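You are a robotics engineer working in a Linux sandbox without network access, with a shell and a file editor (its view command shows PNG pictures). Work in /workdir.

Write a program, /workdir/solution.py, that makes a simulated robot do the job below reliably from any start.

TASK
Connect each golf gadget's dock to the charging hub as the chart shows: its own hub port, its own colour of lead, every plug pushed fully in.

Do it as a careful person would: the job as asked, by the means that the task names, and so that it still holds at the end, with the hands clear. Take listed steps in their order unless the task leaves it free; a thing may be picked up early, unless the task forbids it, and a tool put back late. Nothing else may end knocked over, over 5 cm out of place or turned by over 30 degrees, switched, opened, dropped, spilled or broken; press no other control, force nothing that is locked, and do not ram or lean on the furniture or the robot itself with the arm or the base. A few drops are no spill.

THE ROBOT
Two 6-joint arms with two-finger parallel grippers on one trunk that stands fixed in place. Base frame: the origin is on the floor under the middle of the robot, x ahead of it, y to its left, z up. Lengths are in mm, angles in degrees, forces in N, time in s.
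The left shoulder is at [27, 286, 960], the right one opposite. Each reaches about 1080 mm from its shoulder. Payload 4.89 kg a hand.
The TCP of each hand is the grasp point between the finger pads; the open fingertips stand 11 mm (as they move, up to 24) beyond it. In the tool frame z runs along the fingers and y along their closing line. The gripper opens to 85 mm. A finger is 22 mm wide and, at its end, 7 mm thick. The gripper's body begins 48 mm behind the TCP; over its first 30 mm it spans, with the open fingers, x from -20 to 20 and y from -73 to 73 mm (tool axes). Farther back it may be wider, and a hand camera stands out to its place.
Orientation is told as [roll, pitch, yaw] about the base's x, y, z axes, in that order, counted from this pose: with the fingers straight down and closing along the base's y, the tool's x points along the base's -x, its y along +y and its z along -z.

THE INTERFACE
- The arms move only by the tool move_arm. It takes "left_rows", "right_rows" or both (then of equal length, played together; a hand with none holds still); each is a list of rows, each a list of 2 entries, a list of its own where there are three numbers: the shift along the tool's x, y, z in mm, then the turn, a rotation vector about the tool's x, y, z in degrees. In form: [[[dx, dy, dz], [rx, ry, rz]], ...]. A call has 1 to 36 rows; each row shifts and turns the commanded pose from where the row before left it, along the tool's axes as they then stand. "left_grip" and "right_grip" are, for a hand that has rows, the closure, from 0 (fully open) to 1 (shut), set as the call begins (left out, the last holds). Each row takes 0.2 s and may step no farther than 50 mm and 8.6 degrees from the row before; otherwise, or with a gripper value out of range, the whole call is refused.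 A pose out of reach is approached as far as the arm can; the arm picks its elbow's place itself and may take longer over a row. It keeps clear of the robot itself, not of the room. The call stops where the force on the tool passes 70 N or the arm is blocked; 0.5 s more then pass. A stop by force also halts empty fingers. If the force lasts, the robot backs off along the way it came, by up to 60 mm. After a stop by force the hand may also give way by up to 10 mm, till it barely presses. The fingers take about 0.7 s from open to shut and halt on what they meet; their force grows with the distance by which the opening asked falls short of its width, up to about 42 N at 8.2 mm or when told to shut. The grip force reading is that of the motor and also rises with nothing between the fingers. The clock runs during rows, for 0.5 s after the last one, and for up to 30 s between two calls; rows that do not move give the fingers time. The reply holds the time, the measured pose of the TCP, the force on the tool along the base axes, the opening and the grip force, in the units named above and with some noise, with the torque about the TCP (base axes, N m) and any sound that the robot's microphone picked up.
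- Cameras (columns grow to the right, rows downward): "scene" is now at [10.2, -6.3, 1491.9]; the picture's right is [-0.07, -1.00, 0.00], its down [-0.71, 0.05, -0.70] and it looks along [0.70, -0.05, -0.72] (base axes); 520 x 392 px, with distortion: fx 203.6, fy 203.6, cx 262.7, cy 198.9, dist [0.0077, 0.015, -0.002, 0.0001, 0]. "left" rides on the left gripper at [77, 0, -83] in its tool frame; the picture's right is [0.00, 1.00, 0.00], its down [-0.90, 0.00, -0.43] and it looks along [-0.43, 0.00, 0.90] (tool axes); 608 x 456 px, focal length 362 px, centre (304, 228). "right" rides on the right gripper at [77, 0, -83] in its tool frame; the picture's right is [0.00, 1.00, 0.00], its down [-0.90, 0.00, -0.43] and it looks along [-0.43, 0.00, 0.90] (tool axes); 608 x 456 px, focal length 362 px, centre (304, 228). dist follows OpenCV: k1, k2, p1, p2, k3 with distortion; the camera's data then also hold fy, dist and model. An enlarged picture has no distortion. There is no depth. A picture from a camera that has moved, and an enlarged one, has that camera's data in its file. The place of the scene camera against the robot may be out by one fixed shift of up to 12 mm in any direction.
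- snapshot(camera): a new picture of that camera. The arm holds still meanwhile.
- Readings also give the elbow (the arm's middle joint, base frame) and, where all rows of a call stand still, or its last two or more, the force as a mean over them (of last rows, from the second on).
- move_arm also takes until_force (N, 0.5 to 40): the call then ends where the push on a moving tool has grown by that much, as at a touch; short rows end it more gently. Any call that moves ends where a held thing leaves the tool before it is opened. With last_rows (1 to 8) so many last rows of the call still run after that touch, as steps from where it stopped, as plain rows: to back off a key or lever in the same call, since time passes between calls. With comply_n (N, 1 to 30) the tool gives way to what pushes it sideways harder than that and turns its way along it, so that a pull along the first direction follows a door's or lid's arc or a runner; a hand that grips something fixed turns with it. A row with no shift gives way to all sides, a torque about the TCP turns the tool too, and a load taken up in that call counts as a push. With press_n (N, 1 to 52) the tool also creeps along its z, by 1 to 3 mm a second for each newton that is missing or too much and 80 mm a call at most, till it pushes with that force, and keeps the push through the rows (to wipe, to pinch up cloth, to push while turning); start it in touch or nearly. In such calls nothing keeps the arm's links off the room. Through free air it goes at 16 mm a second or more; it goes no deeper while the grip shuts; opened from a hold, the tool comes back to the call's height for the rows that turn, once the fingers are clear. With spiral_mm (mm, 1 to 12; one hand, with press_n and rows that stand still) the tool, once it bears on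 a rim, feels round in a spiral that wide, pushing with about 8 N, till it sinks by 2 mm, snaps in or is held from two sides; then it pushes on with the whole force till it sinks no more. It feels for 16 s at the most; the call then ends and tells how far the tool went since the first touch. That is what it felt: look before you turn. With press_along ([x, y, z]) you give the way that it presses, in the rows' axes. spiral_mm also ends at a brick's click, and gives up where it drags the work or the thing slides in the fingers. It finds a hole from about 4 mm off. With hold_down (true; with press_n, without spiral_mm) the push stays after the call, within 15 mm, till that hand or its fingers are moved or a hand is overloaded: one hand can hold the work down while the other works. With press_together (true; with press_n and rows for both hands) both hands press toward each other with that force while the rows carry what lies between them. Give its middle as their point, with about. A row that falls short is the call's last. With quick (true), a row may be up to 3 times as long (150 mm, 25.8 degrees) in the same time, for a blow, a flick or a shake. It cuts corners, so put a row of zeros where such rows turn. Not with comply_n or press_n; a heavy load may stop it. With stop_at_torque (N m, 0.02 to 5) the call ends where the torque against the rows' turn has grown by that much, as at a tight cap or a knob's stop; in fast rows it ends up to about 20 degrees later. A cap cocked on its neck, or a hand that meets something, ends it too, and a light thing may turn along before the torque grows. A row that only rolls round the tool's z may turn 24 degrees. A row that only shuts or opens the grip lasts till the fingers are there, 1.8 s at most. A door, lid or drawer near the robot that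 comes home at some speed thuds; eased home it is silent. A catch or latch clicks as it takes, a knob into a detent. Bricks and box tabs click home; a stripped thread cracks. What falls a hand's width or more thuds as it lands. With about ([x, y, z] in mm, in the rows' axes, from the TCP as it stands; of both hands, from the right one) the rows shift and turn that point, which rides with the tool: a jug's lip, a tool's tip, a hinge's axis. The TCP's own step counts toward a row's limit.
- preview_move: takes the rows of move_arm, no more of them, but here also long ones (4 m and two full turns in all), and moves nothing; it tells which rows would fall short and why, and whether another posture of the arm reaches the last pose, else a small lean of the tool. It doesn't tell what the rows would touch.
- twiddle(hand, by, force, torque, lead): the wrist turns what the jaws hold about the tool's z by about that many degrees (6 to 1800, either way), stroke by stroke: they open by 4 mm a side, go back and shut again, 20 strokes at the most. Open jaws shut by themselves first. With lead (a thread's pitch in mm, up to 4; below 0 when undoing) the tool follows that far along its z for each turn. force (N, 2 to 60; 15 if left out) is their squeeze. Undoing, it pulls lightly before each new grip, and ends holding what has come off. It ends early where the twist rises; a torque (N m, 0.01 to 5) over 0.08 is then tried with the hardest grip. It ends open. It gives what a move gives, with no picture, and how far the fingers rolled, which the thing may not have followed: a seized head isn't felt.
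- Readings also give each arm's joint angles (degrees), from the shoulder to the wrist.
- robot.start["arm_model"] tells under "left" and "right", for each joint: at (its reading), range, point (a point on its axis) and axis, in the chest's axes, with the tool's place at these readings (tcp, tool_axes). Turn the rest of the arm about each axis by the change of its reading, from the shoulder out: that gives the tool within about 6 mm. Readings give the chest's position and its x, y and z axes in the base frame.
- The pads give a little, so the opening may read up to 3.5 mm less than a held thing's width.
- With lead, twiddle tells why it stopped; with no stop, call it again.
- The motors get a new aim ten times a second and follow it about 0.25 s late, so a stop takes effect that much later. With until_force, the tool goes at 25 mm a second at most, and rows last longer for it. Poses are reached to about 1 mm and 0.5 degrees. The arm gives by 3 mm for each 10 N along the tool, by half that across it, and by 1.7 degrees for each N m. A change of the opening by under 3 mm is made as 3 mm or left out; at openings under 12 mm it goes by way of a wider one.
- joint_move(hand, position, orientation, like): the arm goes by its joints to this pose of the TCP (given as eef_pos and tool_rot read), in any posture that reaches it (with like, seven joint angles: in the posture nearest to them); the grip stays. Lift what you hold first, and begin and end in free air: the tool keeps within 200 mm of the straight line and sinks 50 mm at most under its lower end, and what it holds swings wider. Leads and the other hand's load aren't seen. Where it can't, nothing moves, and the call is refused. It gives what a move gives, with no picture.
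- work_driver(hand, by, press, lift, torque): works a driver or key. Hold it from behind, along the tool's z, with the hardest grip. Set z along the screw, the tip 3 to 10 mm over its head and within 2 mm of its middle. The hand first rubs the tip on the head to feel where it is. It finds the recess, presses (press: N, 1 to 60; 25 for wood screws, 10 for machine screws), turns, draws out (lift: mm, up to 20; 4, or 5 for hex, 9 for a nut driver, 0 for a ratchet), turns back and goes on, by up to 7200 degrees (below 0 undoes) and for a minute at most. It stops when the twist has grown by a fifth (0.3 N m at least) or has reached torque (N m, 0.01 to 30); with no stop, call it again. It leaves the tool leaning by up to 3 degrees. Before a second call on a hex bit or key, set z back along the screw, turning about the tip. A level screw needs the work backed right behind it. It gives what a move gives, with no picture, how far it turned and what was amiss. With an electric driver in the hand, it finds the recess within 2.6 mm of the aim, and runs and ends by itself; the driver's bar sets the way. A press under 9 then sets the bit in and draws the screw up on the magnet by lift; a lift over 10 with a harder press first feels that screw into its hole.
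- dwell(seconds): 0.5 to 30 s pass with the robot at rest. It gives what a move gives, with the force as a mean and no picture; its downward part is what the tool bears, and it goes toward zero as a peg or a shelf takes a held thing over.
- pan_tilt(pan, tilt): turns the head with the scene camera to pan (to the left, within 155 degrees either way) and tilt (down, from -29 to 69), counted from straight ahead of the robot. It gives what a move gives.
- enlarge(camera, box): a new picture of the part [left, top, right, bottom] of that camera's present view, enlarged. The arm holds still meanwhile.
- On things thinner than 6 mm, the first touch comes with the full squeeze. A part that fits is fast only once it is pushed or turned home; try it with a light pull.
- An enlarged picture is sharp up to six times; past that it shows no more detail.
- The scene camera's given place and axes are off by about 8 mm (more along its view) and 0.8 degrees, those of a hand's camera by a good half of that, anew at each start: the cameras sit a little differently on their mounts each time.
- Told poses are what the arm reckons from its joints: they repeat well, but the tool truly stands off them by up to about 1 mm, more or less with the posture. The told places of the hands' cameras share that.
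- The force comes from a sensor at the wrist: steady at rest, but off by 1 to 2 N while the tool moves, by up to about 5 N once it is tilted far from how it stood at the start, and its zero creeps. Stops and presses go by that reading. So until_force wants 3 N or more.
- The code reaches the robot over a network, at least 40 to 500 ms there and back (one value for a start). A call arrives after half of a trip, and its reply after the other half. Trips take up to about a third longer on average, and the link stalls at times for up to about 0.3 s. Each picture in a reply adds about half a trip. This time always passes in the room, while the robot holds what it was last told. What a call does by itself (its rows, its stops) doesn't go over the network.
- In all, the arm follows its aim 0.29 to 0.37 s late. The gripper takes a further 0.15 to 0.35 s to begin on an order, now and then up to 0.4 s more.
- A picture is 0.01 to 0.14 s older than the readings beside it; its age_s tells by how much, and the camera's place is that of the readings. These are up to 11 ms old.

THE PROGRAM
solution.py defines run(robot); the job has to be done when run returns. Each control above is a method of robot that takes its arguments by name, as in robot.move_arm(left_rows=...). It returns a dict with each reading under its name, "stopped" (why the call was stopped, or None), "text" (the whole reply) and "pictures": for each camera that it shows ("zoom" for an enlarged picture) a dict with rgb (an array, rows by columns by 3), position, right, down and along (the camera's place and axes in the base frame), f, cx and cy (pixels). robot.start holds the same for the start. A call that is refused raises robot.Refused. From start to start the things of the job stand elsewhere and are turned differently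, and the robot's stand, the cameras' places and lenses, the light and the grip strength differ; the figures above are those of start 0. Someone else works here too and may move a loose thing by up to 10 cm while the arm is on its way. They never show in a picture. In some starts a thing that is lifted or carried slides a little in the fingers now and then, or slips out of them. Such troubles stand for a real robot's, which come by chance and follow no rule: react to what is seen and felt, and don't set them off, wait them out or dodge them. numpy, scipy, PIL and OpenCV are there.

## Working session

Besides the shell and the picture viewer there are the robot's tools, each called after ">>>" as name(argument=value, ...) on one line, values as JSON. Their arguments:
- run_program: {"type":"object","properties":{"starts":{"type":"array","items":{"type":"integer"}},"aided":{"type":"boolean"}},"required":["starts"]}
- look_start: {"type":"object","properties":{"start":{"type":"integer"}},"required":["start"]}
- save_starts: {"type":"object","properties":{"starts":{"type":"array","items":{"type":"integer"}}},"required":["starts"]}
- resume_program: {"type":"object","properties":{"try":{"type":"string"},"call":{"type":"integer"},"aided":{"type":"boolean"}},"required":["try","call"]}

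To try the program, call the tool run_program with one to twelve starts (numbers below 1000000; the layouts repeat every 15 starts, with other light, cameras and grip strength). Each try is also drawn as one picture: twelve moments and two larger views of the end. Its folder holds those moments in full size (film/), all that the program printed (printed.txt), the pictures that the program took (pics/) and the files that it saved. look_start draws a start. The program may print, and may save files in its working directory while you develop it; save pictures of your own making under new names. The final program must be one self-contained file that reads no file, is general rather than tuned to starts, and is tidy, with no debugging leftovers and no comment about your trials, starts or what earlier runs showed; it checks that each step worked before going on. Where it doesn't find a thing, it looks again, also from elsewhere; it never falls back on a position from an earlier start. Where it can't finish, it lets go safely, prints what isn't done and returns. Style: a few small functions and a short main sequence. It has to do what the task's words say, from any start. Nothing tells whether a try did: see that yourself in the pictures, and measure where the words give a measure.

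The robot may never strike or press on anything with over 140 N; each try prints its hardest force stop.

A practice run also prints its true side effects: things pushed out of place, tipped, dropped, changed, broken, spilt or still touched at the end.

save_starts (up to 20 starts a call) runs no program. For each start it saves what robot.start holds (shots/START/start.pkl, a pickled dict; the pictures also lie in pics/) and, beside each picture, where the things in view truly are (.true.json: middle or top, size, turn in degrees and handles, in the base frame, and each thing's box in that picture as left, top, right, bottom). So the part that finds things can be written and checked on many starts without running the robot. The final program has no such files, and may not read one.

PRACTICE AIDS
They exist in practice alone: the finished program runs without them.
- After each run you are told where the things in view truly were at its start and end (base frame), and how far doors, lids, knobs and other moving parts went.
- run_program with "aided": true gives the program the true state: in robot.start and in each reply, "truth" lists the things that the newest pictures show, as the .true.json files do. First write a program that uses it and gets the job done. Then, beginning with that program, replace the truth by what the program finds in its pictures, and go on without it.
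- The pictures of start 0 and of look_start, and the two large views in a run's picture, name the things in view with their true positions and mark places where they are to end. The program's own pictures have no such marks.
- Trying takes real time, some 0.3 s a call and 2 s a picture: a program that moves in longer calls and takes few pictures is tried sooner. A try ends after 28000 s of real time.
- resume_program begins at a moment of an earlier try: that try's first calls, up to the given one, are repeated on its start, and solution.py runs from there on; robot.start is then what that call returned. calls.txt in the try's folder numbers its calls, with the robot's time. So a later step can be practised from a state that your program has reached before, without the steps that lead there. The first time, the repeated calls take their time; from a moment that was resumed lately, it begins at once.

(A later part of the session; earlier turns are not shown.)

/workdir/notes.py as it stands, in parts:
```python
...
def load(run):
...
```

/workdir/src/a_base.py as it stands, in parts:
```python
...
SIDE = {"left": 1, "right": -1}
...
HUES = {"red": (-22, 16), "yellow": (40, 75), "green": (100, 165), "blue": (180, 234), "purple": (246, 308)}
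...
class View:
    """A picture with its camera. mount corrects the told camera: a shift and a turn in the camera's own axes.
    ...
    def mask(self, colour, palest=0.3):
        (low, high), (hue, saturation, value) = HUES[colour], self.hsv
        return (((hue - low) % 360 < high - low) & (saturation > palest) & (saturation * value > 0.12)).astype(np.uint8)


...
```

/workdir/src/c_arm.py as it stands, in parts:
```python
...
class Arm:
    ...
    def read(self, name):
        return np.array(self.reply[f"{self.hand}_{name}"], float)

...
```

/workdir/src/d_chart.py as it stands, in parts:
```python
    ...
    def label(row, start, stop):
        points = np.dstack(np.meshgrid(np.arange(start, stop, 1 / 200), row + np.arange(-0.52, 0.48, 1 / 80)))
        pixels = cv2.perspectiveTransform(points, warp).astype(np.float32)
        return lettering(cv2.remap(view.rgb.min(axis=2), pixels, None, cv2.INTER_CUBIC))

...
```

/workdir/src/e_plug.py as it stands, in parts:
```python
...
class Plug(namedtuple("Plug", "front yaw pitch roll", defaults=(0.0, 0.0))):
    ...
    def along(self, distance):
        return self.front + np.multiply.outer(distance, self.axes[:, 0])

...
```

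>>> resume_program(try="016_start24", call=78)

```text
start 24: the program ran to its end; ended at 198 s after 12 calls; force stops 0; side effects: dock lead green a is still touched; picture: runs/017_start24/film.png
truly, at the start (base frame, mm): red lead middle [782.0, 280.0, 743.0]; red plug middle [668.0, 246.0, 746.0], turned -70.0 degrees; red plug middle [685.0, 202.0, 746.0], turned -70.0 degrees; green lead middle [761.0, -206.0, 743.0]; green plug middle [649.0, -245.0, 746.0], turned -58.0 degrees; green plug middle [675.0, -285.0, 746.0], turned -58.0 degrees; blue lead middle [879.0, 408.0, 743.0]; blue plug middle [770.0, 464.0, 746.0], turned -106.0 degrees; blue plug middle [756.0, 419.0, 746.0], turned -106.0 degrees; purple lead middle [775.0, -205.0, 745.0]; purple plug middle [660.0, -152.0, 746.0], turned -84.0 degrees; purple plug middle [665.0, -199.0, 747.0], turned -84.0 degrees; yellow lead middle [881.0, -362.0, 743.0]; yellow plug middle [769.0, -411.0, 746.0], turned -55.0 degrees; yellow plug middle [796.0, -450.0, 746.0], turned -55.0 degrees
truly, at the end (base frame, mm): red lead middle [782.0, 280.0, 743.0]; red plug middle [668.0, 246.0, 746.0], turned -70.0 degrees; red plug middle [685.0, 202.0, 746.0], turned -70.0 degrees; green lead middle [765.0, -455.0, 1097.0]; green plug middle [732.0, -422.0, 1258.0], turned -143.0 degrees; green plug middle [793.0, -456.0, 925.0], turned -26.0 degrees; blue lead middle [879.0, 408.0, 743.0]; blue plug middle [770.0, 464.0, 746.0], turned -106.0 degrees; blue plug middle [756.0, 419.0, 746.0], turned -106.0 degrees; purple lead middle [751.0, -462.0, 984.0]; purple plug middle [735.0, -452.0, 871.0], turned -51.0 degrees; purple plug middle [764.0, -475.0, 859.0], turned -69.0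 degrees; yellow lead middle [881.0, -362.0, 743.0]; yellow plug middle [769.0, -411.0, 746.0], turned -55.0 degrees; yellow plug middle [796.0, -450.0, 746.0], turned -55.0 degrees
190.2 [738.8, -428.0, 1205.7] []
192.1 [737.8, -427.1, 1271.9] []
193.8 [736.5, -427.0, 1273.7] []
195.5 [735.7, -427.3, 1276.3] []
197.2 [734.8, -427.1, 1278.2] []
```

```bash
cd /workdir && python3 - <<'EOF'
import cv2,glob,numpy as np
fs=sorted(glob.glob('runs/017_start24/pics/*_left.png'))[-6:]
print(fs)
ims=[cv2.resize(cv2.imread(f)[::-1,::-1][60:330,200:340],None,fx=2.2,fy=2.2,interpolation=cv2.INTER_CUBIC) for f in fs]
cv2.imwrite('v/m1.png',np.hstack(ims))
EOF
```

```text
['runs/017_start24/pics/105_left.png', 'runs/017_start24/pics/108_left.png', 'runs/017_start24/pics/110_left.png', 'runs/017_start24/pics/112_left.png', 'runs/017_start24/pics/114_left.png', 'runs/017_start24/pics/116_left.png']
```

View /workdir/v/m1.png

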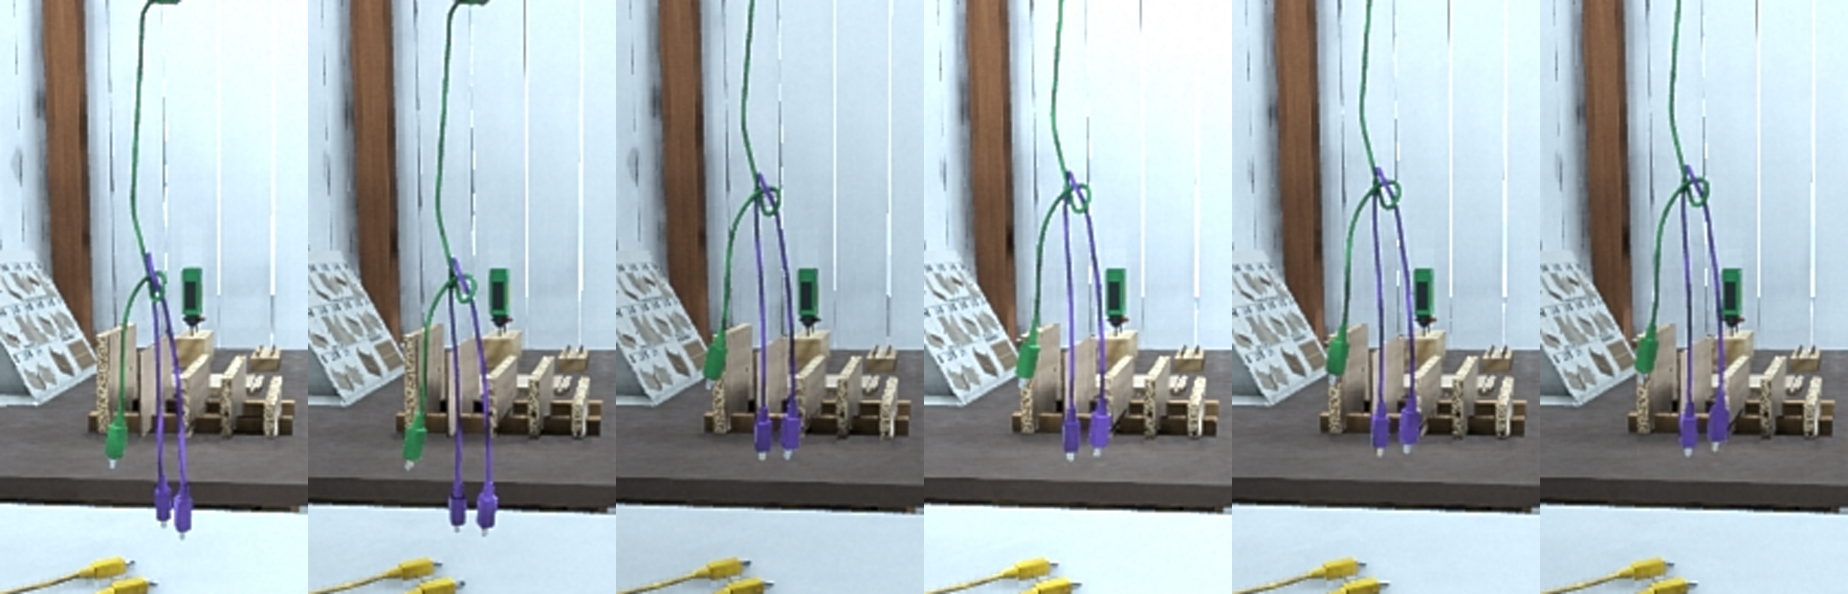

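```bash
cd /workdir && cat runs/01[0-4]_start*/debug.txt | grep -o "\[['\"].*" | sed -E 's/[0-9.]+/N/g' | cut -c1-110 | sort | uniq -c | sort -rn | head -30; python3 summ.py runs/013_start{9,12,1,0}
```

```text
    161 ["row N (right hand): the force on the tool changed by as much as was asked; the commanded pose now lies on th
    127 ['heard: snap']
    117 ["row N (left hand): the force on the tool changed by as much as was asked; the commanded pose now lies on the
     91 ['stops so far: N, the hardest at N N']
     27 ['the right tool went since the first touch: [N, N, N]', 'row N (right hand): it sank and bears again, or is h
     22 ['the right tool went since the first touch: [N, N, N]', 'heard: snap', 'row N (right hand): it sank and bears
     19 ['the left tool went since the first touch: [N, N, N]']
     17 ['heard: pop']
     17 ["stopped in row N (left hand): the force on the tool changed by as much as was asked; the commanded pose now 
     15 ["stopped in row N (right hand): the force on the tool changed by as much as was asked; the commanded pose now
     14 ['the right tool went since the first touch: [N, -N, N]', 'row N (right hand): it sank and bears again, or is 
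     13 ['the left tool went since the first touch: [N, N, N]', 'heard: snap', 'row N (left hand): it sank and bears a
     12 ['the right tool went since the first touch: [N, N, N]']
     12 ['right hand out of reach, approached as far as the arm can: row N (row N: joint N at its end (N is at the sho
     10 ['the left tool went since the first touch: [N, -N, N]', 'heard: snap', 'row N (left hand): it sank and bears 
     10 ['stops so far: N, the hardest at N N', "row N (right hand): the force on the tool changed by as much as was a
      7 ['the right tool went since the first touch: [N, -N, N]']
      7 ['the left tool went since the first touch: [N, -N, N]']
      5 ['the right tool went since the first touch: [N, N, -N]', 'row N (right hand): it sank and bears again, or is 
      4 ['the right tool went since the first touch: [N, -N, N]', 'heard: snap', 'row N (right hand): it sank and bear
      4 ['the left tool went since the first touch: [N, N, N]', 'row N (left hand): it sank and bears again, or is hel
      4 ['the left tool went since the first touch: [N, N, -N]']
      4 ['the left tool went since the first touch: [N, -N, N]', 'row N (left hand): it sank and bears again, or is he
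      3 ['the right tool went since the first touch: [N, N, -N]']
      3 ['the right tool went since the first touch: [N, N, -N]', 'heard: snap', 'row N (right hand): it sank and bear
      3 ['the right tool went since the first touch: [N, -N, N]', 'heard: snap', 'stops so far: N, the hardest at N N'
      3 ['the left tool went since the first touch: [N, N, -N]', 'heard: snap', 'row N (left hand): it sank and bears 
      3 ['the left tool went since the first touch: [N, -N, -N]']
      2 ['the right tool went since the first touch: [N, -N, N]', 'stops so far: N, the hardest at N N']
      2 ['the right tool went since the first touch: [N, -N, N]', 'stopped in row N (right hand): it sank and bears ag
013_start9 

013_start12 

013_start1 

013_start0 
```

```bash
cd /workdir && cat runs/01[0-4]_start*/debug.txt | grep -o "\[['\"].*" | sed -E 's/[0-9.]+/N/g' | grep -v -E "first touch|force on the tool changed|stops so far" | cut -c1-170 | sort | uniq -c | sort -rn | head -30; grep -l "out of reach" runs/01[0-4]*/debug.txt; grep -h "out of reach" runs/014*/debug.txt | cut -c1-260 | head; for r in runs/01[0124]_start*; do echo $r $(grep -c "pop" $r/debug.txt); done | awk '$2>0'
```

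```text
    127 ['heard: snap']
     17 ['heard: pop']
      7 ['right hand out of reach, approached as far as the arm can: row N (row N: joint N at its end (N is at the shoulder); short by N ']
      3 ['right hand out of reach, approached as far as the arm can: row N (row N: joint N at its end (N is at the shoulder); short by N m']
      2 ['left hand out of reach, approached as far as the arm can: row N (row N: joint N at its end (N is at the shoulder); short by N m']
      1 ['right hand out of reach, approached as far as the arm can: row N (row N: joint N at its end (N is at the shoulder); short by N']
      1 ['heard: thud, thud']
      1 ['heard: thud']
runs/011_start0/debug.txt
runs/013_start0/debug.txt
runs/013_start1/debug.txt
runs/013_start12/debug.txt
runs/013_start13/debug.txt
runs/013_start14/debug.txt
runs/013_start3/debug.txt
runs/013_start7/debug.txt
runs/013_start9/debug.txt
runs/014_start28/debug.txt
  #221 t=635 r 36 l_force=12 [865.5, -424.4, 1094.5] [0.2, 7.0, -32.3] F [0.6, -0.4, 0.5] w 13.3  ['right hand out of reach, approached as far as the arm can: row 33 (row 33: joint 3 at its end (1 is at the shoulder); short by 4.0']
  #222 t=636 r 22 l_force=12 [863.7, -426.0, 1097.2] [0.2, 6.9, -29.3] F [0.6, -0.3, -0.2] w 13.3  ['right hand out of reach, approached as far as the arm can: row 1 (row 1: joint 3 at its end (1 is at the shoulder); short by 4.0 m']
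  #224 t=640 r 36 l_force=12 [862.8, -428.1, 1097.0] [0.2, 6.9, -25.7] F [-0.2, -0.5, -0.2] w 13.3  ['right hand out of reach, approached as far as the arm can: row 1 (row 1: joint 3 at its end (1 is at the shoulder); short by 4.0 m']
  #225 t=641 r 11 l_force=12 [868.1, -429.0, 1089.9] [0.4, 6.6, -25.6] F [0.5, 0.6, -0.4] w 13.3  ['right hand out of reach, approached as far as the arm can: row 1 (row 1: joint 3 at its end (1 is at the shoulder); short by 11.0 ']
runs/011_start14 1
runs/011_start5 1
runs/012_start0 11
runs/014_start18 2
runs/014_start21 1
runs/014_start24 1
runs/014_start29 1
```

```bash
cd /workdir && grep -n -B14 -A14 "#221 " runs/014_start28/debug.txt | cut -c1-170
```

```text
325-  #214 t=610 r 4  [858.1, -344.8, 848.1] [-0.1, -2.0, -162.2] F [0.5, -0.1, -0.1] w 26.9  
326-  #215 enlarge {'camera': 'right', 'box': [193, 116, 412, 279]}
327-   hover [109.8, -292.4, 2.9] [193.9, 19.2, -1.1] 0.9
328-      truth [851.0, -347.0, 746.0] -165.0 90 mine [849.5, -347.3, 741.9] -166.1
329-      truth [851.0, -347.0, 746.0] -165.0 90 mine [849.5, -347.3, 741.9] -166.1
330-  #216 t=614 r 6 l_force=10 [854.2, -346.0, 793.9] [0.4, -2.1, -166.2] F [0.5, -0.5, 0.3] w 26.9  
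331-  #217 t=615 r 1  [854.1, -346.2, 791.9] [0.0, -2.0, -166.2] F [0.6, -0.6, 0.8] w 26.9  
332-  #218 t=617 r 7 l_force=8 [855.2, -346.4, 771.5] [0.0, -2.0, -166.2] F [0.4, -0.8, 0.4] w 26.9  
333-  #219 t=619 r 3 ht_grip=1.0 [855.2, -346.4, 771.7] [0.0, -1.9, -166.2] F [0.6, -0.5, 0.3] w 12.9  
334-  #220 enlarge {'camera': 'right', 'box': [193, 208, 406, 368]}
335-   inspect [-2.3, 0.7, -0.0] 0.6
336-      truth [851.0, -348.0, 747.0] -166.0 90 mine [855.0, -346.5, 748.5] -166.2
337- rest [-113.0, -386.9, 28.6] 142.1
338- far [194.4, -508.2, 6.8] -20.0
339:  #221 t=635 r 36 l_force=12 [865.5, -424.4, 1094.5] [0.2, 7.0, -32.3] F [0.6, -0.4, 0.5] w 13.3  ['right hand out of reach, approached as far as the arm can: row 33 
340-  #222 t=636 r 22 l_force=12 [863.7, -426.0, 1097.2] [0.2, 6.9, -29.3] F [0.6, -0.3, -0.2] w 13.3  ['right hand out of reach, approached as far as the arm can: row 1 
341-  #223 t=639 r 9  [863.8, -426.0, 1097.0] [0.2, 6.9, -29.3] F [0.3, -0.3, -0.3] w 13.3  
342-  #224 t=640 r 36 l_force=12 [862.8, -428.1, 1097.0] [0.2, 6.9, -25.7] F [-0.2, -0.5, -0.2] w 13.3  ['right hand out of reach, approached as far as the arm can: row 1
343-  #225 t=641 r 11 l_force=12 [868.1, -429.0, 1089.9] [0.4, 6.6, -25.6] F [0.5, 0.6, -0.4] w 13.3  ['right hand out of reach, approached as far as the arm can: row 1 (
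344-  #226 t=654 r 36 l_force=6 [696.2, -436.2, 862.6] [0.0, 14.9, 92.7] F [0.5, 0.3, 0.4] w 13.3  
345-  #227 t=659 r 15 l_force=6 [629.6, -439.3, 776.2] [0.0, 18.4, 139.0] F [0.2, 1.0, 1.1] w 13.3 STOP ["row 15 (right hand): the force on the tool changed by as much as
346-  #228 t=661 r 3 ht_grip=0.68 [630.2, -439.4, 776.3] [0.0, 18.4, 138.9] F [0.9, 0.5, 0.8] w 27.5  
347-  #229 t=664 r 3 l_force=20 [633.5, -442.2, 830.3] [0.0, 18.4, 138.9] F [0.3, 0.7, -0.5] w 26.9  
348-  #230 t=671 r 27 ht_grip=0.0 [657.4, -425.3, 1059.7] [0.1, -0.1, -0.6] F [0.1, 0.0, 0.1] w 85.3  
349-== purple 1
350-  #231 snapshot {'camera': 'left'}
351-  #232 snapshot {'camera': 'right'}
352- choices [(2, [-107.0, -387.0, 6.0], 189, 1.5, 1), (82, [-107.0, -387.0, 6.0], 189, 1.5, None), (70, [51.0, -278.0, 6.0], 58, 5.0, 1), (150, [51.0, -278.0, 6.0], 58, 
353- take right [639.7, -441.0, 766.4] [-170.7, 10.0, 0.0] 0
```

```bash
cd /workdir && cat > t_hov.py <<'EOF'
from notes import *
import sys
rows=[]
for run in sys.argv[1:]:
    ns=[n for n in load(run) if n['kind']=='hover']
    for a,b in zip(ns[::2],ns[1::2]):
        p=b['plug']; tr=[t for t in b['truth'] if np.linalg.norm(p.middle-t['centre'])<35]
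        if not tr: continue
        t=min(tr,key=lambda t:np.linalg.norm(p.middle-t['centre']))
        base=(a['view'].at-b['view'].at)
        if abs(p.pitch)>6 or t['centre'][2]>748 or abs(p.along(-15.5)[2]-t['centre'][2])>3:
            print(run[-11:],b['n'],b['colour'][:3],'pitch %.0f roll %.0f'%(p.pitch,p.roll),'z %.1f'%p.along(-15.5)[2],'true',t['centre'][2],t.get('tilt'),t.get('size'),'base',round(np.hypot(*base[:2])),round(base[2]))
        rows.append(p.pitch)
print(len(rows),np.percentile(rows,[5,25,50,75,95]))
print(b['truth'][0])
EOF
python3 t_hov.py runs/014_start{16,17,18,19,21,25,27,28,29}
```

```text
014_start16 132 yel pitch -13 roll 4 z 751.9 true 754.0 78 [13.0, 13.0, 50.0] base 110 10
014_start16 180 blu pitch -8 roll -2 z 749.1 true 748.0 83 [13.0, 13.0, 50.0] base 110 11
014_start16 281 gre pitch -14 roll -2 z 748.3 true 750.0 78 [13.0, 13.0, 50.0] base 112 10
014_start17 229 pur pitch -13 roll 1 z 747.7 true 749.0 79 [13.0, 13.0, 50.0] base 110 9
014_start18 172 yel pitch -2 roll -47 z 747.6 true 749.0 90 [13.0, 13.0, 50.0] base 110 8
014_start18 187 yel pitch -2 roll -48 z 747.4 true 749.0 90 [13.0, 13.0, 50.0] base 110 10
014_start18 200 yel pitch -2 roll -48 z 747.6 true 749.0 90 [13.0, 13.0, 50.0] base 110 9
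014_start18 213 yel pitch 0 roll -1 z 761.7 true 761.0 89 [13.0, 13.0, 50.0] base 110 9
014_start18 253 yel pitch -9 roll 9 z 752.5 true 755.0 83 [13.0, 13.0, 50.0] base 111 10
014_start18 397 gre pitch -14 roll 2 z 747.6 true 749.0 78 [13.0, 13.0, 50.0] base 110 9
014_start18 412 gre pitch -13 roll -1 z 747.4 true 749.0 78 [13.0, 13.0, 50.0] base 110 9
014_start18 426 gre pitch -14 roll 2 z 747.8 true 749.0 78 [13.0, 13.0, 50.0] base 110 10
014_start18 438 gre pitch -2 roll -3 z 761.9 true 761.0 90 [13.0, 13.0, 50.0] base 109 11
014_start19 155 blu pitch 23 roll -7 z 742.0 true 746.0 90 [13.0, 13.0, 50.0] base 1 101
014_start19 267 pur pitch -8 roll 2 z 747.0 true 748.0 83 [13.0, 13.0, 50.0] base 109 9
014_start19 315 gre pitch -14 roll -0 z 748.8 true 749.0 78 [13.0, 13.0, 50.0] base 107 11
014_start21 226 blu pitch -8 roll -2 z 747.8 true 748.0 84 [13.0, 13.0, 50.0] base 110 10
014_start21 326 gre pitch -14 roll -34 z 751.4 true 752.0 78 [13.0, 13.0, 50.0] base 110 11
014_start21 339 gre pitch -12 roll 49 z 750.8 true 752.0 79 [13.0, 13.0, 50.0] base 109 10
014_start21 352 gre pitch -13 roll 42 z 751.4 true 752.0 79 [13.0, 13.0, 50.0] base 109 10
014_start21 363 gre pitch 0 roll -4 z 760.6 true 761.0 91 [13.0, 13.0, 50.0] base 109 11
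014_start27 225 pur pitch -29 roll -2 z 751.6 true 753.0 63 [13.0, 13.0, 50.0] base 111 9
014_start27 244 pur pitch -3 roll 57 z 747.5 true 749.0 90 [13.0, 13.0, 50.0] base 109 10
014_start27 283 pur pitch 6 roll 4 z 747.3 true 748.0 99 [13.0, 13.0, 50.0] base 111 8
014_start27 348 gre pitch -13 roll -1 z 748.7 true 749.0 79 [13.0, 13.0, 50.0] base 110 11
014_start27 363 gre pitch -13 roll 1 z 748.0 true 749.0 79 [13.0, 13.0, 50.0] base 110 10
014_start28 215 pur pitch 19 roll -1 z 741.9 true 746.0 90 [13.0, 13.0, 50.0] base 0 99
014_start28 261 pur pitch -7 roll -12 z 749.1 true 749.0 86 [13.0, 13.0, 50.0] base 109 10
014_start28 309 gre pitch -13 roll 2 z 748.2 true 749.0 79 [13.0, 13.0, 50.0] base 110 11
014_start29 82 red pitch 0 roll -3 z 749.3 true 746.0 90 [13.0, 13.0, 50.0] base 109 9
014_start29 160 yel pitch 19 roll -23 z 759.6 true 784.0 10 [13.0, 13.0, 50.0] base 109 10
014_start29 180 yel pitch -14 roll -68 z 760.9 true 746.0 90 [13.0, 13.0, 50.0] base 110 10
014_start29 185 yel pitch 3 roll 2 z 762.6 true 761.0 89 [13.0, 13.0, 50.0] base 109 9
014_start29 243 yel pitch 8 roll -4 z 748.7 true 748.0 99 [13.0, 13.0, 50.0] base 109 11
014_start29 261 yel pitch 11 roll -29 z 749.7 true 751.0 100 [13.0, 13.0, 50.0] base 109 10
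014_start29 278 yel pitch 9 roll 0 z 748.9 true 749.0 101 [13.0, 13.0, 50.0] base 111 9
014_start29 294 yel pitch 10 roll -6 z 747.7 true 749.0 101 [13.0, 13.0, 50.0] base 111 10
014_start29 312 yel pitch 9 roll -15 z 747.7 true 749.0 101 [13.0, 13.0, 50.0] base 110 8
014_start29 329 yel pitch 12 roll -5 z 749.2 true 749.0 101 [13.0, 13.0, 50.0] base 111 11
014_start29 493 yel pitch 10 roll -4 z 747.9 true 749.0 101 [13.0, 13.0, 50.0] base 110 10
014_start29 509 yel pitch 11 roll -6 z 748.4 true 749.0 102 [13.0, 13.0, 50.0] base 110 11
014_start29 527 yel pitch 10 roll 3 z 748.6 true 749.0 102 [13.0, 13.0, 50.0] base 110 10
130 [-13.48  -2.66  -1.64  -0.63  10.16]
{'name': 'yellow plug', 'centre': [720.0, -117.0, 748.0], 'size': [13.0, 13.0, 50.0], 'yaw': -118.0, 'tilt': 90, 'foot_top_z': [740.0, 756.0]}
```

```bash
cd /workdir && cat t_bad.py; python3 t_bad.py hover 0.55 runs/014_start{24,29}
```

```text
from notes import *
import re
ims=[]
kind=sys.argv[1]; lim=float(sys.argv[2])
for r in sys.argv[3:]:
    L=open(r+'/debug.txt').read().split('\n'); N=load(r); bad=[]
    for i,l in enumerate(L):
        if l.startswith('   '+kind) and float(l.split()[-1])<=lim: bad.append(int(L[i-1].split()[0][1:]))
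    last=-99
    for b in bad:
        if b-last>25:
            g=[n for n in N if n['n']==b and n['kind']==kind]
            for n in g:
                v=n['view']; e=plug_edges(v,n['colour'],n['plug'],28); v.rgb=v.rgb.copy()
                for p in e.astype(int): v.rgb[p[1],p[0]]=(255,0,255)
                ims.append(draw(n))
        last=b
print(len(ims)); sheet(ims[:16],'v/m1.png')
6
```

View /workdir/v/m1.png

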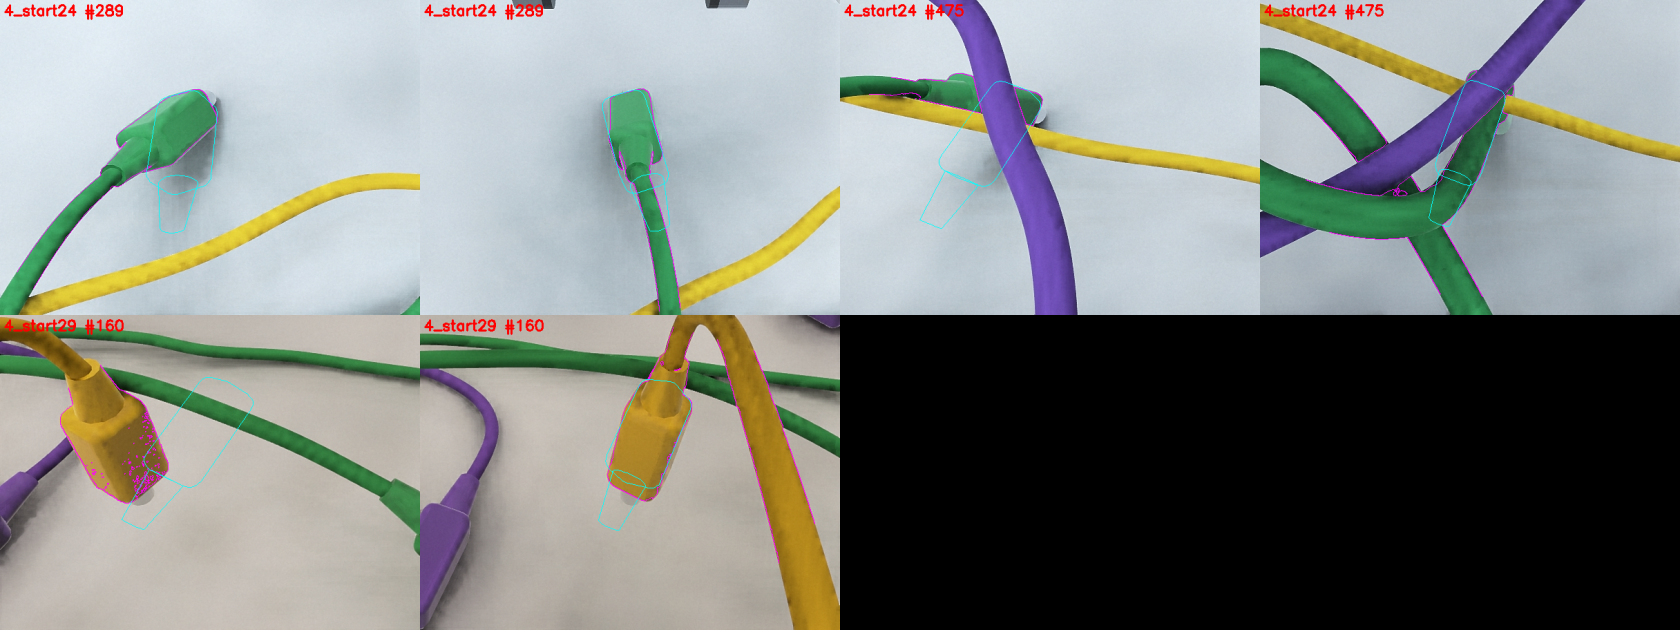

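```bash
cd /workdir && cat > t_far.py <<'EOF'
import sys,re,numpy as np
SY=[84,42,0,-42,-84]
for d in sys.argv[1:]:
    far=None;cur=None;out=[]
    L=open(d+'/debug.txt').read().split('\n')
    for i,l in enumerate(L):
        if l.startswith('=='): cur=(l.split()[1],int(l.split()[2]))
        elif l.startswith(' far') and cur and cur[1]<5 and not L[i-1].startswith(' rest'):
            v=eval(l[l.index('['):l.index(']')+1]); far=(cur,v,float(l.split()[-1]))
        elif l.startswith('   hover') and far and cur[1]>=5 and cur[0]==far[0][0]:
            a,b=[eval(x) for x in re.findall(r'\[.*?\]',l)]
            D=np.hypot(far[1][0]+85,far[1][1]-SY[far[0][1]])
            print(d[-7:],cur[0][:3],'D %.0f'%D,'spot',np.round(far[1][:2]),'%.0f'%far[2],'-> moved',np.round(np.subtract(a[:2],far[1][:2])),'z %.0f yaw %.0f pitch %.0f roll %.0f'%(a[2],(b[0]-far[2]+180)%360-180,b[1],b[2]),l.split()[-1]); far=None
EOF
python3 t_far.py runs/014_start*
```

```text
start16 red D 285 spot [-112.  283.] 94 -> moved [-24. -82.] z 6 yaw -18 pitch -1 roll -1 1.0
start16 yel D 340 spot [ -66. -381.] -86 -> moved [14. -7.] z 14 yaw 19 pitch -13 roll 4 1.0
start16 blu D 360 spot [-36. 273.] 81 -> moved [ -5. -41.] z 8 yaw -7 pitch -8 roll -2 0.9
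start16 pur D 344 spot [-109. -301.] -93 -> moved [ 1. 45.] z 6 yaw 23 pitch -3 roll -2 1.0
start16 gre D 360 spot [ -24. -271.] -79 -> moved [-21.  41.] z 10 yaw 21 pitch -14 roll -2 0.9
start17 red D 245 spot [-57. 243.] 82 -> moved [-38. -52.] z 6 yaw -14 pitch -1 roll -1 1.0
start17 yel D 254 spot [-113. -295.] -95 -> moved [-15.  33.] z 6 yaw 24 pitch -2 roll -1 1.0
start17 blu D 348 spot [-58. 263.] 84 -> moved [-15. -55.] z 6 yaw -21 pitch -1 roll -3 0.8
start17 pur D 342 spot [ -26. -294.] -79 -> moved [-2. 46.] z 9 yaw 12 pitch -13 roll 0 0.9
start17 gre D 362 spot [ -38. -275.] -82 -> moved [-16.  44.] z 7 yaw 11 pitch -5 roll 3 0.9
start18 red D 344 spot [-68. 343.] 86 -> moved [  6. -94.] z 6 yaw -13 pitch -1 roll -3 1.0
start18 yel D 264 spot [-113. -304.] -95 -> moved [-5. 34.] z 9 yaw 46 pitch -2 roll -47 0.8
start18 blu D 358 spot [-68. 274.] 86 -> moved [ -4. -53.] z 6 yaw -20 pitch -2 roll -2 1.0
start18 pur D 347 spot [ -69. -304.] -86 -> moved [-3. 58.] z 7 yaw 21 pitch -2 roll 3 0.9
start18 gre D 361 spot [ -37. -274.] -81 -> moved [-3. 32.] z 9 yaw 15 pitch -14 roll 2 0.8
start19 red D 344 spot [-68. 343.] 86 -> moved [  0. -53.] z 7 yaw -21 pitch -1 roll -5 1.0
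start19 yel D 261 spot [ -69. -303.] -85 -> moved [ 1. 29.] z 6 yaw 28 pitch -1 roll -2 1.0
start19 blu D 358 spot [-69. 274.] 86 -> moved [-50. -86.] z 8 yaw -44 pitch -2 roll 18 1.0
start19 pur D 347 spot [ -48. -303.] -83 -> moved [ 1. 47.] z 8 yaw 29 pitch -8 roll 2 0.9
start19 gre D 361 spot [ -27. -272.] -80 -> moved [-13.  38.] z 10 yaw 19 pitch -14 roll -0 0.8
start21 red D 344 spot [-68. 343.] 86 -> moved [  0. -49.] z 6 yaw -19 pitch -1 roll -3 1.0
start21 yel D 310 spot [  29. -330.] -68 -> moved [-17.  30.] z 7 yaw 22 pitch -2 roll 3 0.9
start21 blu D 358 spot [-58. 273.] 84 -> moved [  5. -40.] z 7 yaw -22 pitch -8 roll -2 1.0
start21 pur D 355 spot [-111. -312.] -94 -> moved [-16.  52.] z 7 yaw -27 pitch -2 roll -2 0.9
start21 gre D 361 spot [ -26. -272.] -80 -> moved [-33.  59.] z 12 yaw 25 pitch -14 roll -34 0.6
start24 red D 344 spot [-68. 343.] 86 -> moved [ -6. -56.] z 7 yaw -14 pitch -2 roll -4 1.0
start24 yel D 334 spot [   4. -364.] -74 -> moved [-13.  40.] z 7 yaw 21 pitch -2 roll 2 1.0
start24 blu D 362 spot [-26. 273.] 80 -> moved [-14. -35.] z 6 yaw -16 pitch -2 roll -2 1.0
start24 pur D 341 spot [ -28. -294.] -80 -> moved [-35. -28.] z 9 yaw 20 pitch -6 roll -26 1.0
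start24 gre D 363 spot [ -28. -274.] -80 -> moved [ 6. 75.] z 8 yaw -29 pitch 16 roll 13 0.2
start25 red D 344 spot [-68. 344.] 86 -> moved [ -6. -52.] z 7 yaw -22 pitch -1 roll -2 1.0
start25 yel D 338 spot [  17. -364.] -71 -> moved [-22.  58.] z 6 yaw 29 pitch -2 roll 3 1.0
start25 blu D 362 spot [-26. 273.] 79 -> moved [-10. -37.] z 6 yaw -18 pitch -2 roll -2 1.0
start25 pur D 348 spot [ -70. -305.] -87 -> moved [30. 55.] z 5 yaw -47 pitch -1 roll 6 0.9
start25 gre D 362 spot [ -38. -275.] -82 -> moved [-14.  30.] z 6 yaw 21 pitch -2 roll 2 0.9
start27 red D 315 spot [-112.  314.] 93 -> moved [ -16. -128.] z 7 yaw -48 pitch -1 roll -1 1.0
start27 yel D 233 spot [-111. -274.] -95 -> moved [-12.  50.] z 6 yaw 23 pitch -1 roll -2 1.0
start27 blu D 338 spot [-68. 253.] 86 -> moved [  0. -32.] z 7 yaw -19 pitch -4 roll -3 0.9
start27 pur D 337 spot [-111. -294.] -93 -> moved [ 3. 78.] z 8 yaw 8 pitch 6 roll 4 0.9
start27 gre D 361 spot [ -36. -274.] -81 -> moved [-7. 37.] z 9 yaw 18 pitch -13 roll -1 0.9
start28 red D 345 spot [-111.  344.] 93 -> moved [-15. -74.] z 8 yaw -36 pitch -1 roll -23 0.8
start28 yel D 230 spot [ -21. -263.] -73 -> moved [-42.  56.] z 6 yaw 15 pitch -1 roll -2 1.0
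start28 blu D 360 spot [-36. 273.] 81 -> moved [ -6. -60.] z 7 yaw -40 pitch -5 roll -2 1.0
start28 pur D 312 spot [ -23. -264.] -78 -> moved [-17.  47.] z 10 yaw 6 pitch -7 roll -12 0.8
start28 gre D 363 spot [ -24. -274.] -79 -> moved [-17.  32.] z 8 yaw 17 pitch -12 roll 2 0.8
start29 red D 344 spot [-69. 344.] 86 -> moved [-28. -72.] z 7 yaw -22 pitch 4 roll -1 1.0
start29 yel D 271 spot [-111. -312.] -94 -> moved [ 74. -12.] z 21 yaw 14 pitch 19 roll -23 0.2
start29 yel D 346 spot [-68. 303.] 86 -> moved [ -8. -39.] z 8 yaw -14 pitch 8 roll -4 0.9
start29 blu D 359 spot [-47. 273.] 83 -> moved [ -3. -47.] z 7 yaw -11 pitch -6 roll -0 1.0
start29 pur D 345 spot [-111. -302.] -94 -> moved [14. 11.] z 8 yaw -25 pitch -2 roll -14 1.0
start29 gre D 341 spot [ -25. -252.] -79 -> moved [-5. 29.] z 7 yaw 9 pitch -3 roll 2 0.8
```

```bash
cd /workdir && grep -h -A1 "grip=1.0" runs/014_start*/debug.txt runs/01[12]_start*/debug.txt | grep "grip=1.0" | sed -E 's/.* w ([0-9.]+).*/\1/' | sort -n | uniq -c | tr '\n' ';'; echo; for s in 18 21 24 27; do grep -n "grip=1.0" runs/014_start$s/debug.txt | awk -v s=$s '{for(i=1;i<=NF;i++) if($i=="w" && ($(i+1)>13.9||$(i+1)<12)) print s,$1,$2,$(i+1)}'; done
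```

```text
     45 12.7;     42 12.8;     29 12.9;      4 13.0;     30 13.1;     30 13.2;     58 13.3;      1 13.6;      4 13.7;      1 14.0;      2 14.1;      6 14.4;      1 14.8;      1 17.3;      4 18.1;      2 18.2;      1 18.3;
18 257: #178 18.1
18 276: #191 18.1
18 297: #206 18.3
21 497: #330 17.3
21 516: #343 18.2
21 535: #356 18.2
24 621: #406 14.4
24 960: #613 14.1
24 986: #630 18.1
24 1038: #659 14.1
24 1063: #675 14.4
24 1088: #691 14.4
24 1113: #707 18.1
24 1159: #738 14.4
24 1209: #770 14.4
24 1235: #787 14.4
24 1314: #839 14.8
```

```bash
cd /workdir && python3 t_bad.py inspect 0.45 runs/014_start{18,24,27} && cp v/m1.png v/m2.png && python3 t_bad.py hover 0.65 runs/014_start{21,18,28}
```

```text
3
6
```

View /workdir/v/m2.png

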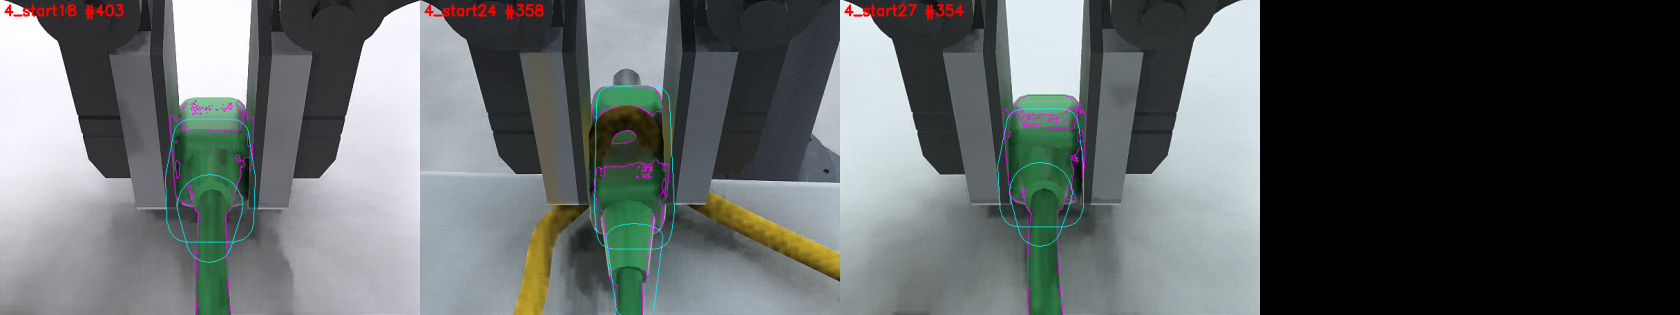

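View /workdir/v/m1.png

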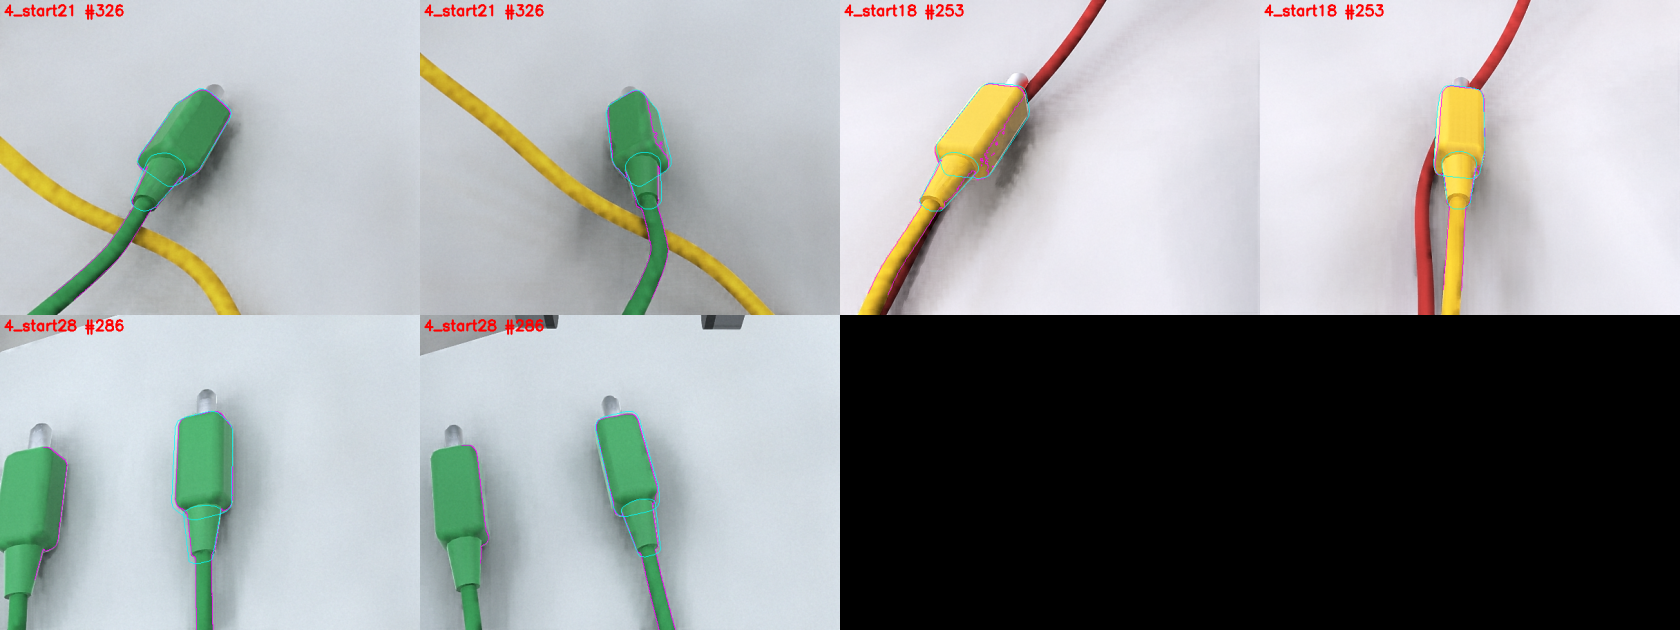

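```bash
cd /workdir && cat > t_cross.py <<'EOF'
from notes import *
def pieces(view, colour, other):
    marks, _ = ndimage.label(view.mask(colour), np.ones((3, 3)))
    near = cv2.dilate(cv2.morphologyEx(view.mask(other), cv2.MORPH_OPEN, np.ones((2, 2))), np.ones((9, 9))) > 0
    return sum(np.sum(marks == mark) > 25 for mark in np.unique(marks[near]) if mark)
def pic(f):
    j=json.load(open(f[:-4]+'.json')); j=j.get('camera_data',j)
    return View(dict(j,position=np.array(j['position']),rgb=cv2.imread(f)[...,::-1].copy()))
if __name__=='__main__':
  for run in sys.argv[1:]:
    for hand in SIDE:
        fs=sorted(glob.glob(f'{run}/pics/*_{hand}.png'),key=lambda f:int(f.split('/')[-1].split('_')[0]))
        for f in fs[7:11]:
            v=pic(f)
            if abs(v.at[2]-1143)>6: continue
            out=[(a[:3],pieces(v,a,b),b[:3],pieces(v,b,a)) for a,b in combinations(HUES,2)]
            out=[o for o in out if o[1]+o[3]>=2]
            if out: print(f[5:],out)
EOF
cat runs/014_start24/pics/066_right.json; python3 t_cross.py runs/014_start* runs/011_start* runs/012_start0
```

```text
{"position": [584.7, -206.3, 1140.5], "right": [0.0096, 1.0, 0.0009], "down": [0.9037, -0.0091, 0.4283], "along": [0.4283, -0.0033, -0.9037], "f": 362.1, "cx": 304.0, "cy": 228.0, "age_s": 0.039}014_start16/pics/064_right.png [('gre', np.int64(5), 'pur', np.int64(1))]
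014_start16/pics/067_right.png [('gre', np.int64(5), 'pur', np.int64(1))]
014_start16/pics/098_right.png [('gre', np.int64(5), 'pur', np.int64(1))]
014_start16/pics/123_right.png [('gre', np.int64(5), 'pur', np.int64(1))]
014_start17/pics/060_left.png [('red', np.int64(1), 'blu', np.int64(1))]
014_start17/pics/066_left.png [('red', np.int64(1), 'blu', np.int64(1))]
014_start21/pics/068_right.png [('gre', np.int64(3), 'pur', np.int64(2))]
014_start21/pics/071_right.png [('gre', np.int64(4), 'pur', np.int64(2))]
014_start21/pics/096_right.png [('gre', np.int64(3), 'pur', np.int64(1))]
014_start21/pics/100_right.png [('gre', np.int64(3), 'pur', np.int64(1))]
014_start24/pics/066_right.png [('gre', np.int64(4), 'pur', np.int64(2))]
014_start24/pics/070_right.png [('gre', np.int64(4), 'pur', np.int64(2))]
014_start24/pics/098_right.png [('yel', np.int64(1), 'gre', np.int64(1)), ('gre', np.int64(2), 'pur', np.int64(1))]
014_start24/pics/102_right.png [('yel', np.int64(1), 'gre', np.int64(1)), ('gre', np.int64(3), 'pur', np.int64(2))]
014_start25/pics/061_left.png [('red', np.int64(1), 'blu', np.int64(1))]
014_start25/pics/067_left.png [('red', np.int64(1), 'blu', np.int64(1))]
014_start25/pics/065_right.png [('yel', np.int64(1), 'gre', np.int64(1))]
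014_start25/pics/068_right.png [('yel', np.int64(1), 'gre', np.int64(1))]
014_start25/pics/093_right.png [('yel', np.int64(1), 'gre', np.int64(1))]
014_start25/pics/096_right.png [('yel', np.int64(1), 'gre', np.int64(1))]
014_start27/pics/066_right.png [('yel', np.int64(2), 'gre', np.int64(2))]
014_start27/pics/069_right.png [('yel', np.int64(2), 'gre', np.int64(2))]
014_start27/pics/095_right.png [('yel', np.int64(2), 'gre', np.int64(2)), ('gre', np.int64(4), 'pur', np.int64(1))]
014_start27/pics/099_right.png [('yel', np.int64(2), 'gre', np.int64(2)), ('gre', np.int64(4), 'pur', np.int64(1))]
014_start28/pics/061_left.png [('red', np.int64(1), 'blu', np.int64(1))]
014_start28/pics/067_left.png [('red', np.int64(1), 'blu', np.int64(1))]
014_start28/pics/090_left.png [('red', np.int64(1), 'blu', np.int64(1))]
014_start28/pics/064_right.png [('gre', np.int64(1), 'pur', np.int64(1))]
014_start28/pics/068_right.png [('gre', np.int64(1), 'pur', np.int64(1))]
014_start28/pics/091_right.png [('gre', np.int64(1), 'pur', np.int64(1))]
014_start28/pics/119_right.png [('gre', np.int64(1), 'pur', np.int64(1))]
014_start29/pics/061_left.png [('red', np.int64(1), 'blu', np.int64(1))]
014_start29/pics/067_left.png [('red', np.int64(1), 'blu', np.int64(1))]
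014_start29/pics/092_left.png [('red', np.int64(1), 'blu', np.int64(1))]
014_start29/pics/064_right.png [('yel', np.int64(2), 'gre', np.int64(1))]
014_start29/pics/068_right.png [('yel', np.int64(2), 'gre', np.int64(1))]
014_start29/pics/095_right.png [('yel', np.int64(3), 'gre', np.int64(2)), ('yel', np.int64(4), 'pur', np.int64(1)), ('gre', np.int64(3), 'pur', np.int64(1))]
014_start29/pics/098_right.png [('yel', np.int64(3), 'gre', np.int64(2)), ('yel', np.int64(4), 'pur', np.int64(1)), ('gre', np.int64(3), 'pur', np.int64(1))]
011_start0/pics/042_right.png [('gre', np.int64(1), 'pur', np.int64(3))]
011_start0/pics/044_right.png [('gre', np.int64(1), 'pur', np.int64(3))]
011_start0/pics/081_right.png [('gre', np.int64(1), 'pur', np.int64(3))]
011_start0/pics/108_right.png [('gre', np.int64(1), 'pur', np.int64(3))]
011_start11/pics/041_right.png [('yel', np.int64(2), 'gre', np.int64(2)), ('yel', np.int64(1), 'pur', np.int64(2))]
011_start11/pics/043_right.png [('yel', np.int64(2), 'gre', np.int64(2)), ('yel', np.int64(1), 'pur', np.int64(2))]
011_start11/pics/067_right.png [('yel', np.int64(2), 'gre', np.int64(2)), ('yel', np.int64(1), 'pur', np.int64(2))]
011_start11/pics/096_right.png [('yel', np.int64(2), 'gre', np.int64(2)), ('yel', np.int64(1), 'pur', np.int64(2))]
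011_start14/pics/038_left.png [('red', np.int64(1), 'blu', np.int64(1))]
011_start14/pics/040_left.png [('red', np.int64(1), 'blu', np.int64(1))]
011_start14/pics/039_right.png [('yel', np.int64(2), 'gre', np.int64(2))]
011_start14/pics/041_right.png [('yel', np.int64(2), 'gre', np.int64(2))]
011_start14/pics/075_right.png [('yel', np.int64(2), 'gre', np.int64(1))]
011_start14/pics/106_right.png [('yel', np.int64(2), 'gre', np.int64(1))]
011_start5/pics/043_left.png [('red', np.int64(3), 'blu', np.int64(1))]
011_start5/pics/045_left.png [('red', np.int64(3), 'blu', np.int64(2))]
011_start5/pics/044_right.png [('yel', np.int64(3), 'gre', np.int64(1)), ('yel', np.int64(1), 'pur', np.int64(1)), ('gre', np.int64(1), 'pur', np.int64(3))]
011_start5/pics/046_right.png [('yel', np.int64(3), 'gre', np.int64(1)), ('yel', np.int64(1), 'pur', np.int64(1)), ('gre', np.int64(1), 'pur', np.int64(3))]
011_start5/pics/081_right.png [('yel', np.int64(3), 'gre', np.int64(1)), ('yel', np.int64(1), 'pur', np.int64(1)), ('gre', np.int64(1), 'pur', np.int64(3))]
011_start5/pics/115_right.png [('yel', np.int64(3), 'gre', np.int64(1)), ('yel', np.int64(1), 'pur', np.int64(1)), ('gre', np.int64(1), 'pur', np.int64(3))]
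011_start7/pics/042_right.png [('yel', np.int64(1), 'gre', np.int64(2))]
011_start7/pics/044_right.png [('yel', np.int64(1), 'gre', np.int64(2))]
011_start7/pics/070_right.png [('yel', np.int64(2), 'gre', np.int64(2)), ('yel', np.int64(3), 'pur', np.int64(1)), ('gre', np.int64(4), 'pur', np.int64(1))]
011_start7/pics/097_right.png [('yel', np.int64(2), 'gre', np.int64(2)), ('yel', np.int64(3), 'pur', np.int64(1)), ('gre', np.int64(4), 'pur', np.int64(1))]
011_start8/pics/042_left.png [('red', np.int64(1), 'blu', np.int64(1))]
011_start8/pics/044_left.png [('red', np.int64(1), 'blu', np.int64(1))]
011_start8/pics/043_right.png [('yel', np.int64(1), 'gre', np.int64(2))]
011_start8/pics/045_right.png [('yel', np.int64(1), 'gre', np.int64(2))]
011_start8/pics/078_right.png [('yel', np.int64(1), 'gre', np.int64(2))]
011_start8/pics/103_right.png [('yel', np.int64(1), 'gre', np.int64(2))]
```

```bash
cd /workdir && python3 - <<'EOF'
import cv2,numpy as np
fs=['014_start27/pics/069_right','014_start27/pics/099_right','014_start29/pics/068_right','014_start29/pics/098_right','014_start21/pics/071_right','014_start21/pics/100_right','011_start5/pics/046_right','011_start5/pics/045_left','011_start11/pics/043_right','011_start7/pics/044_right','011_start7/pics/070_right','014_start16/pics/067_right']
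ims=[]
for f in fs:
    im=cv2.resize(cv2.imread('runs/'+f+'.png')[::-1,::-1],(480,360),interpolation=cv2.INTER_AREA); cv2.putText(im,f.replace('/pics/',' '),(5,20),0,0.6,(0,0,255),2); ims.append(im)
cv2.imwrite('v/ov.png',np.vstack([np.hstack(ims[i:i+4]) for i in range(0,12,4)]))
EOF
```

```text
(no output)
```

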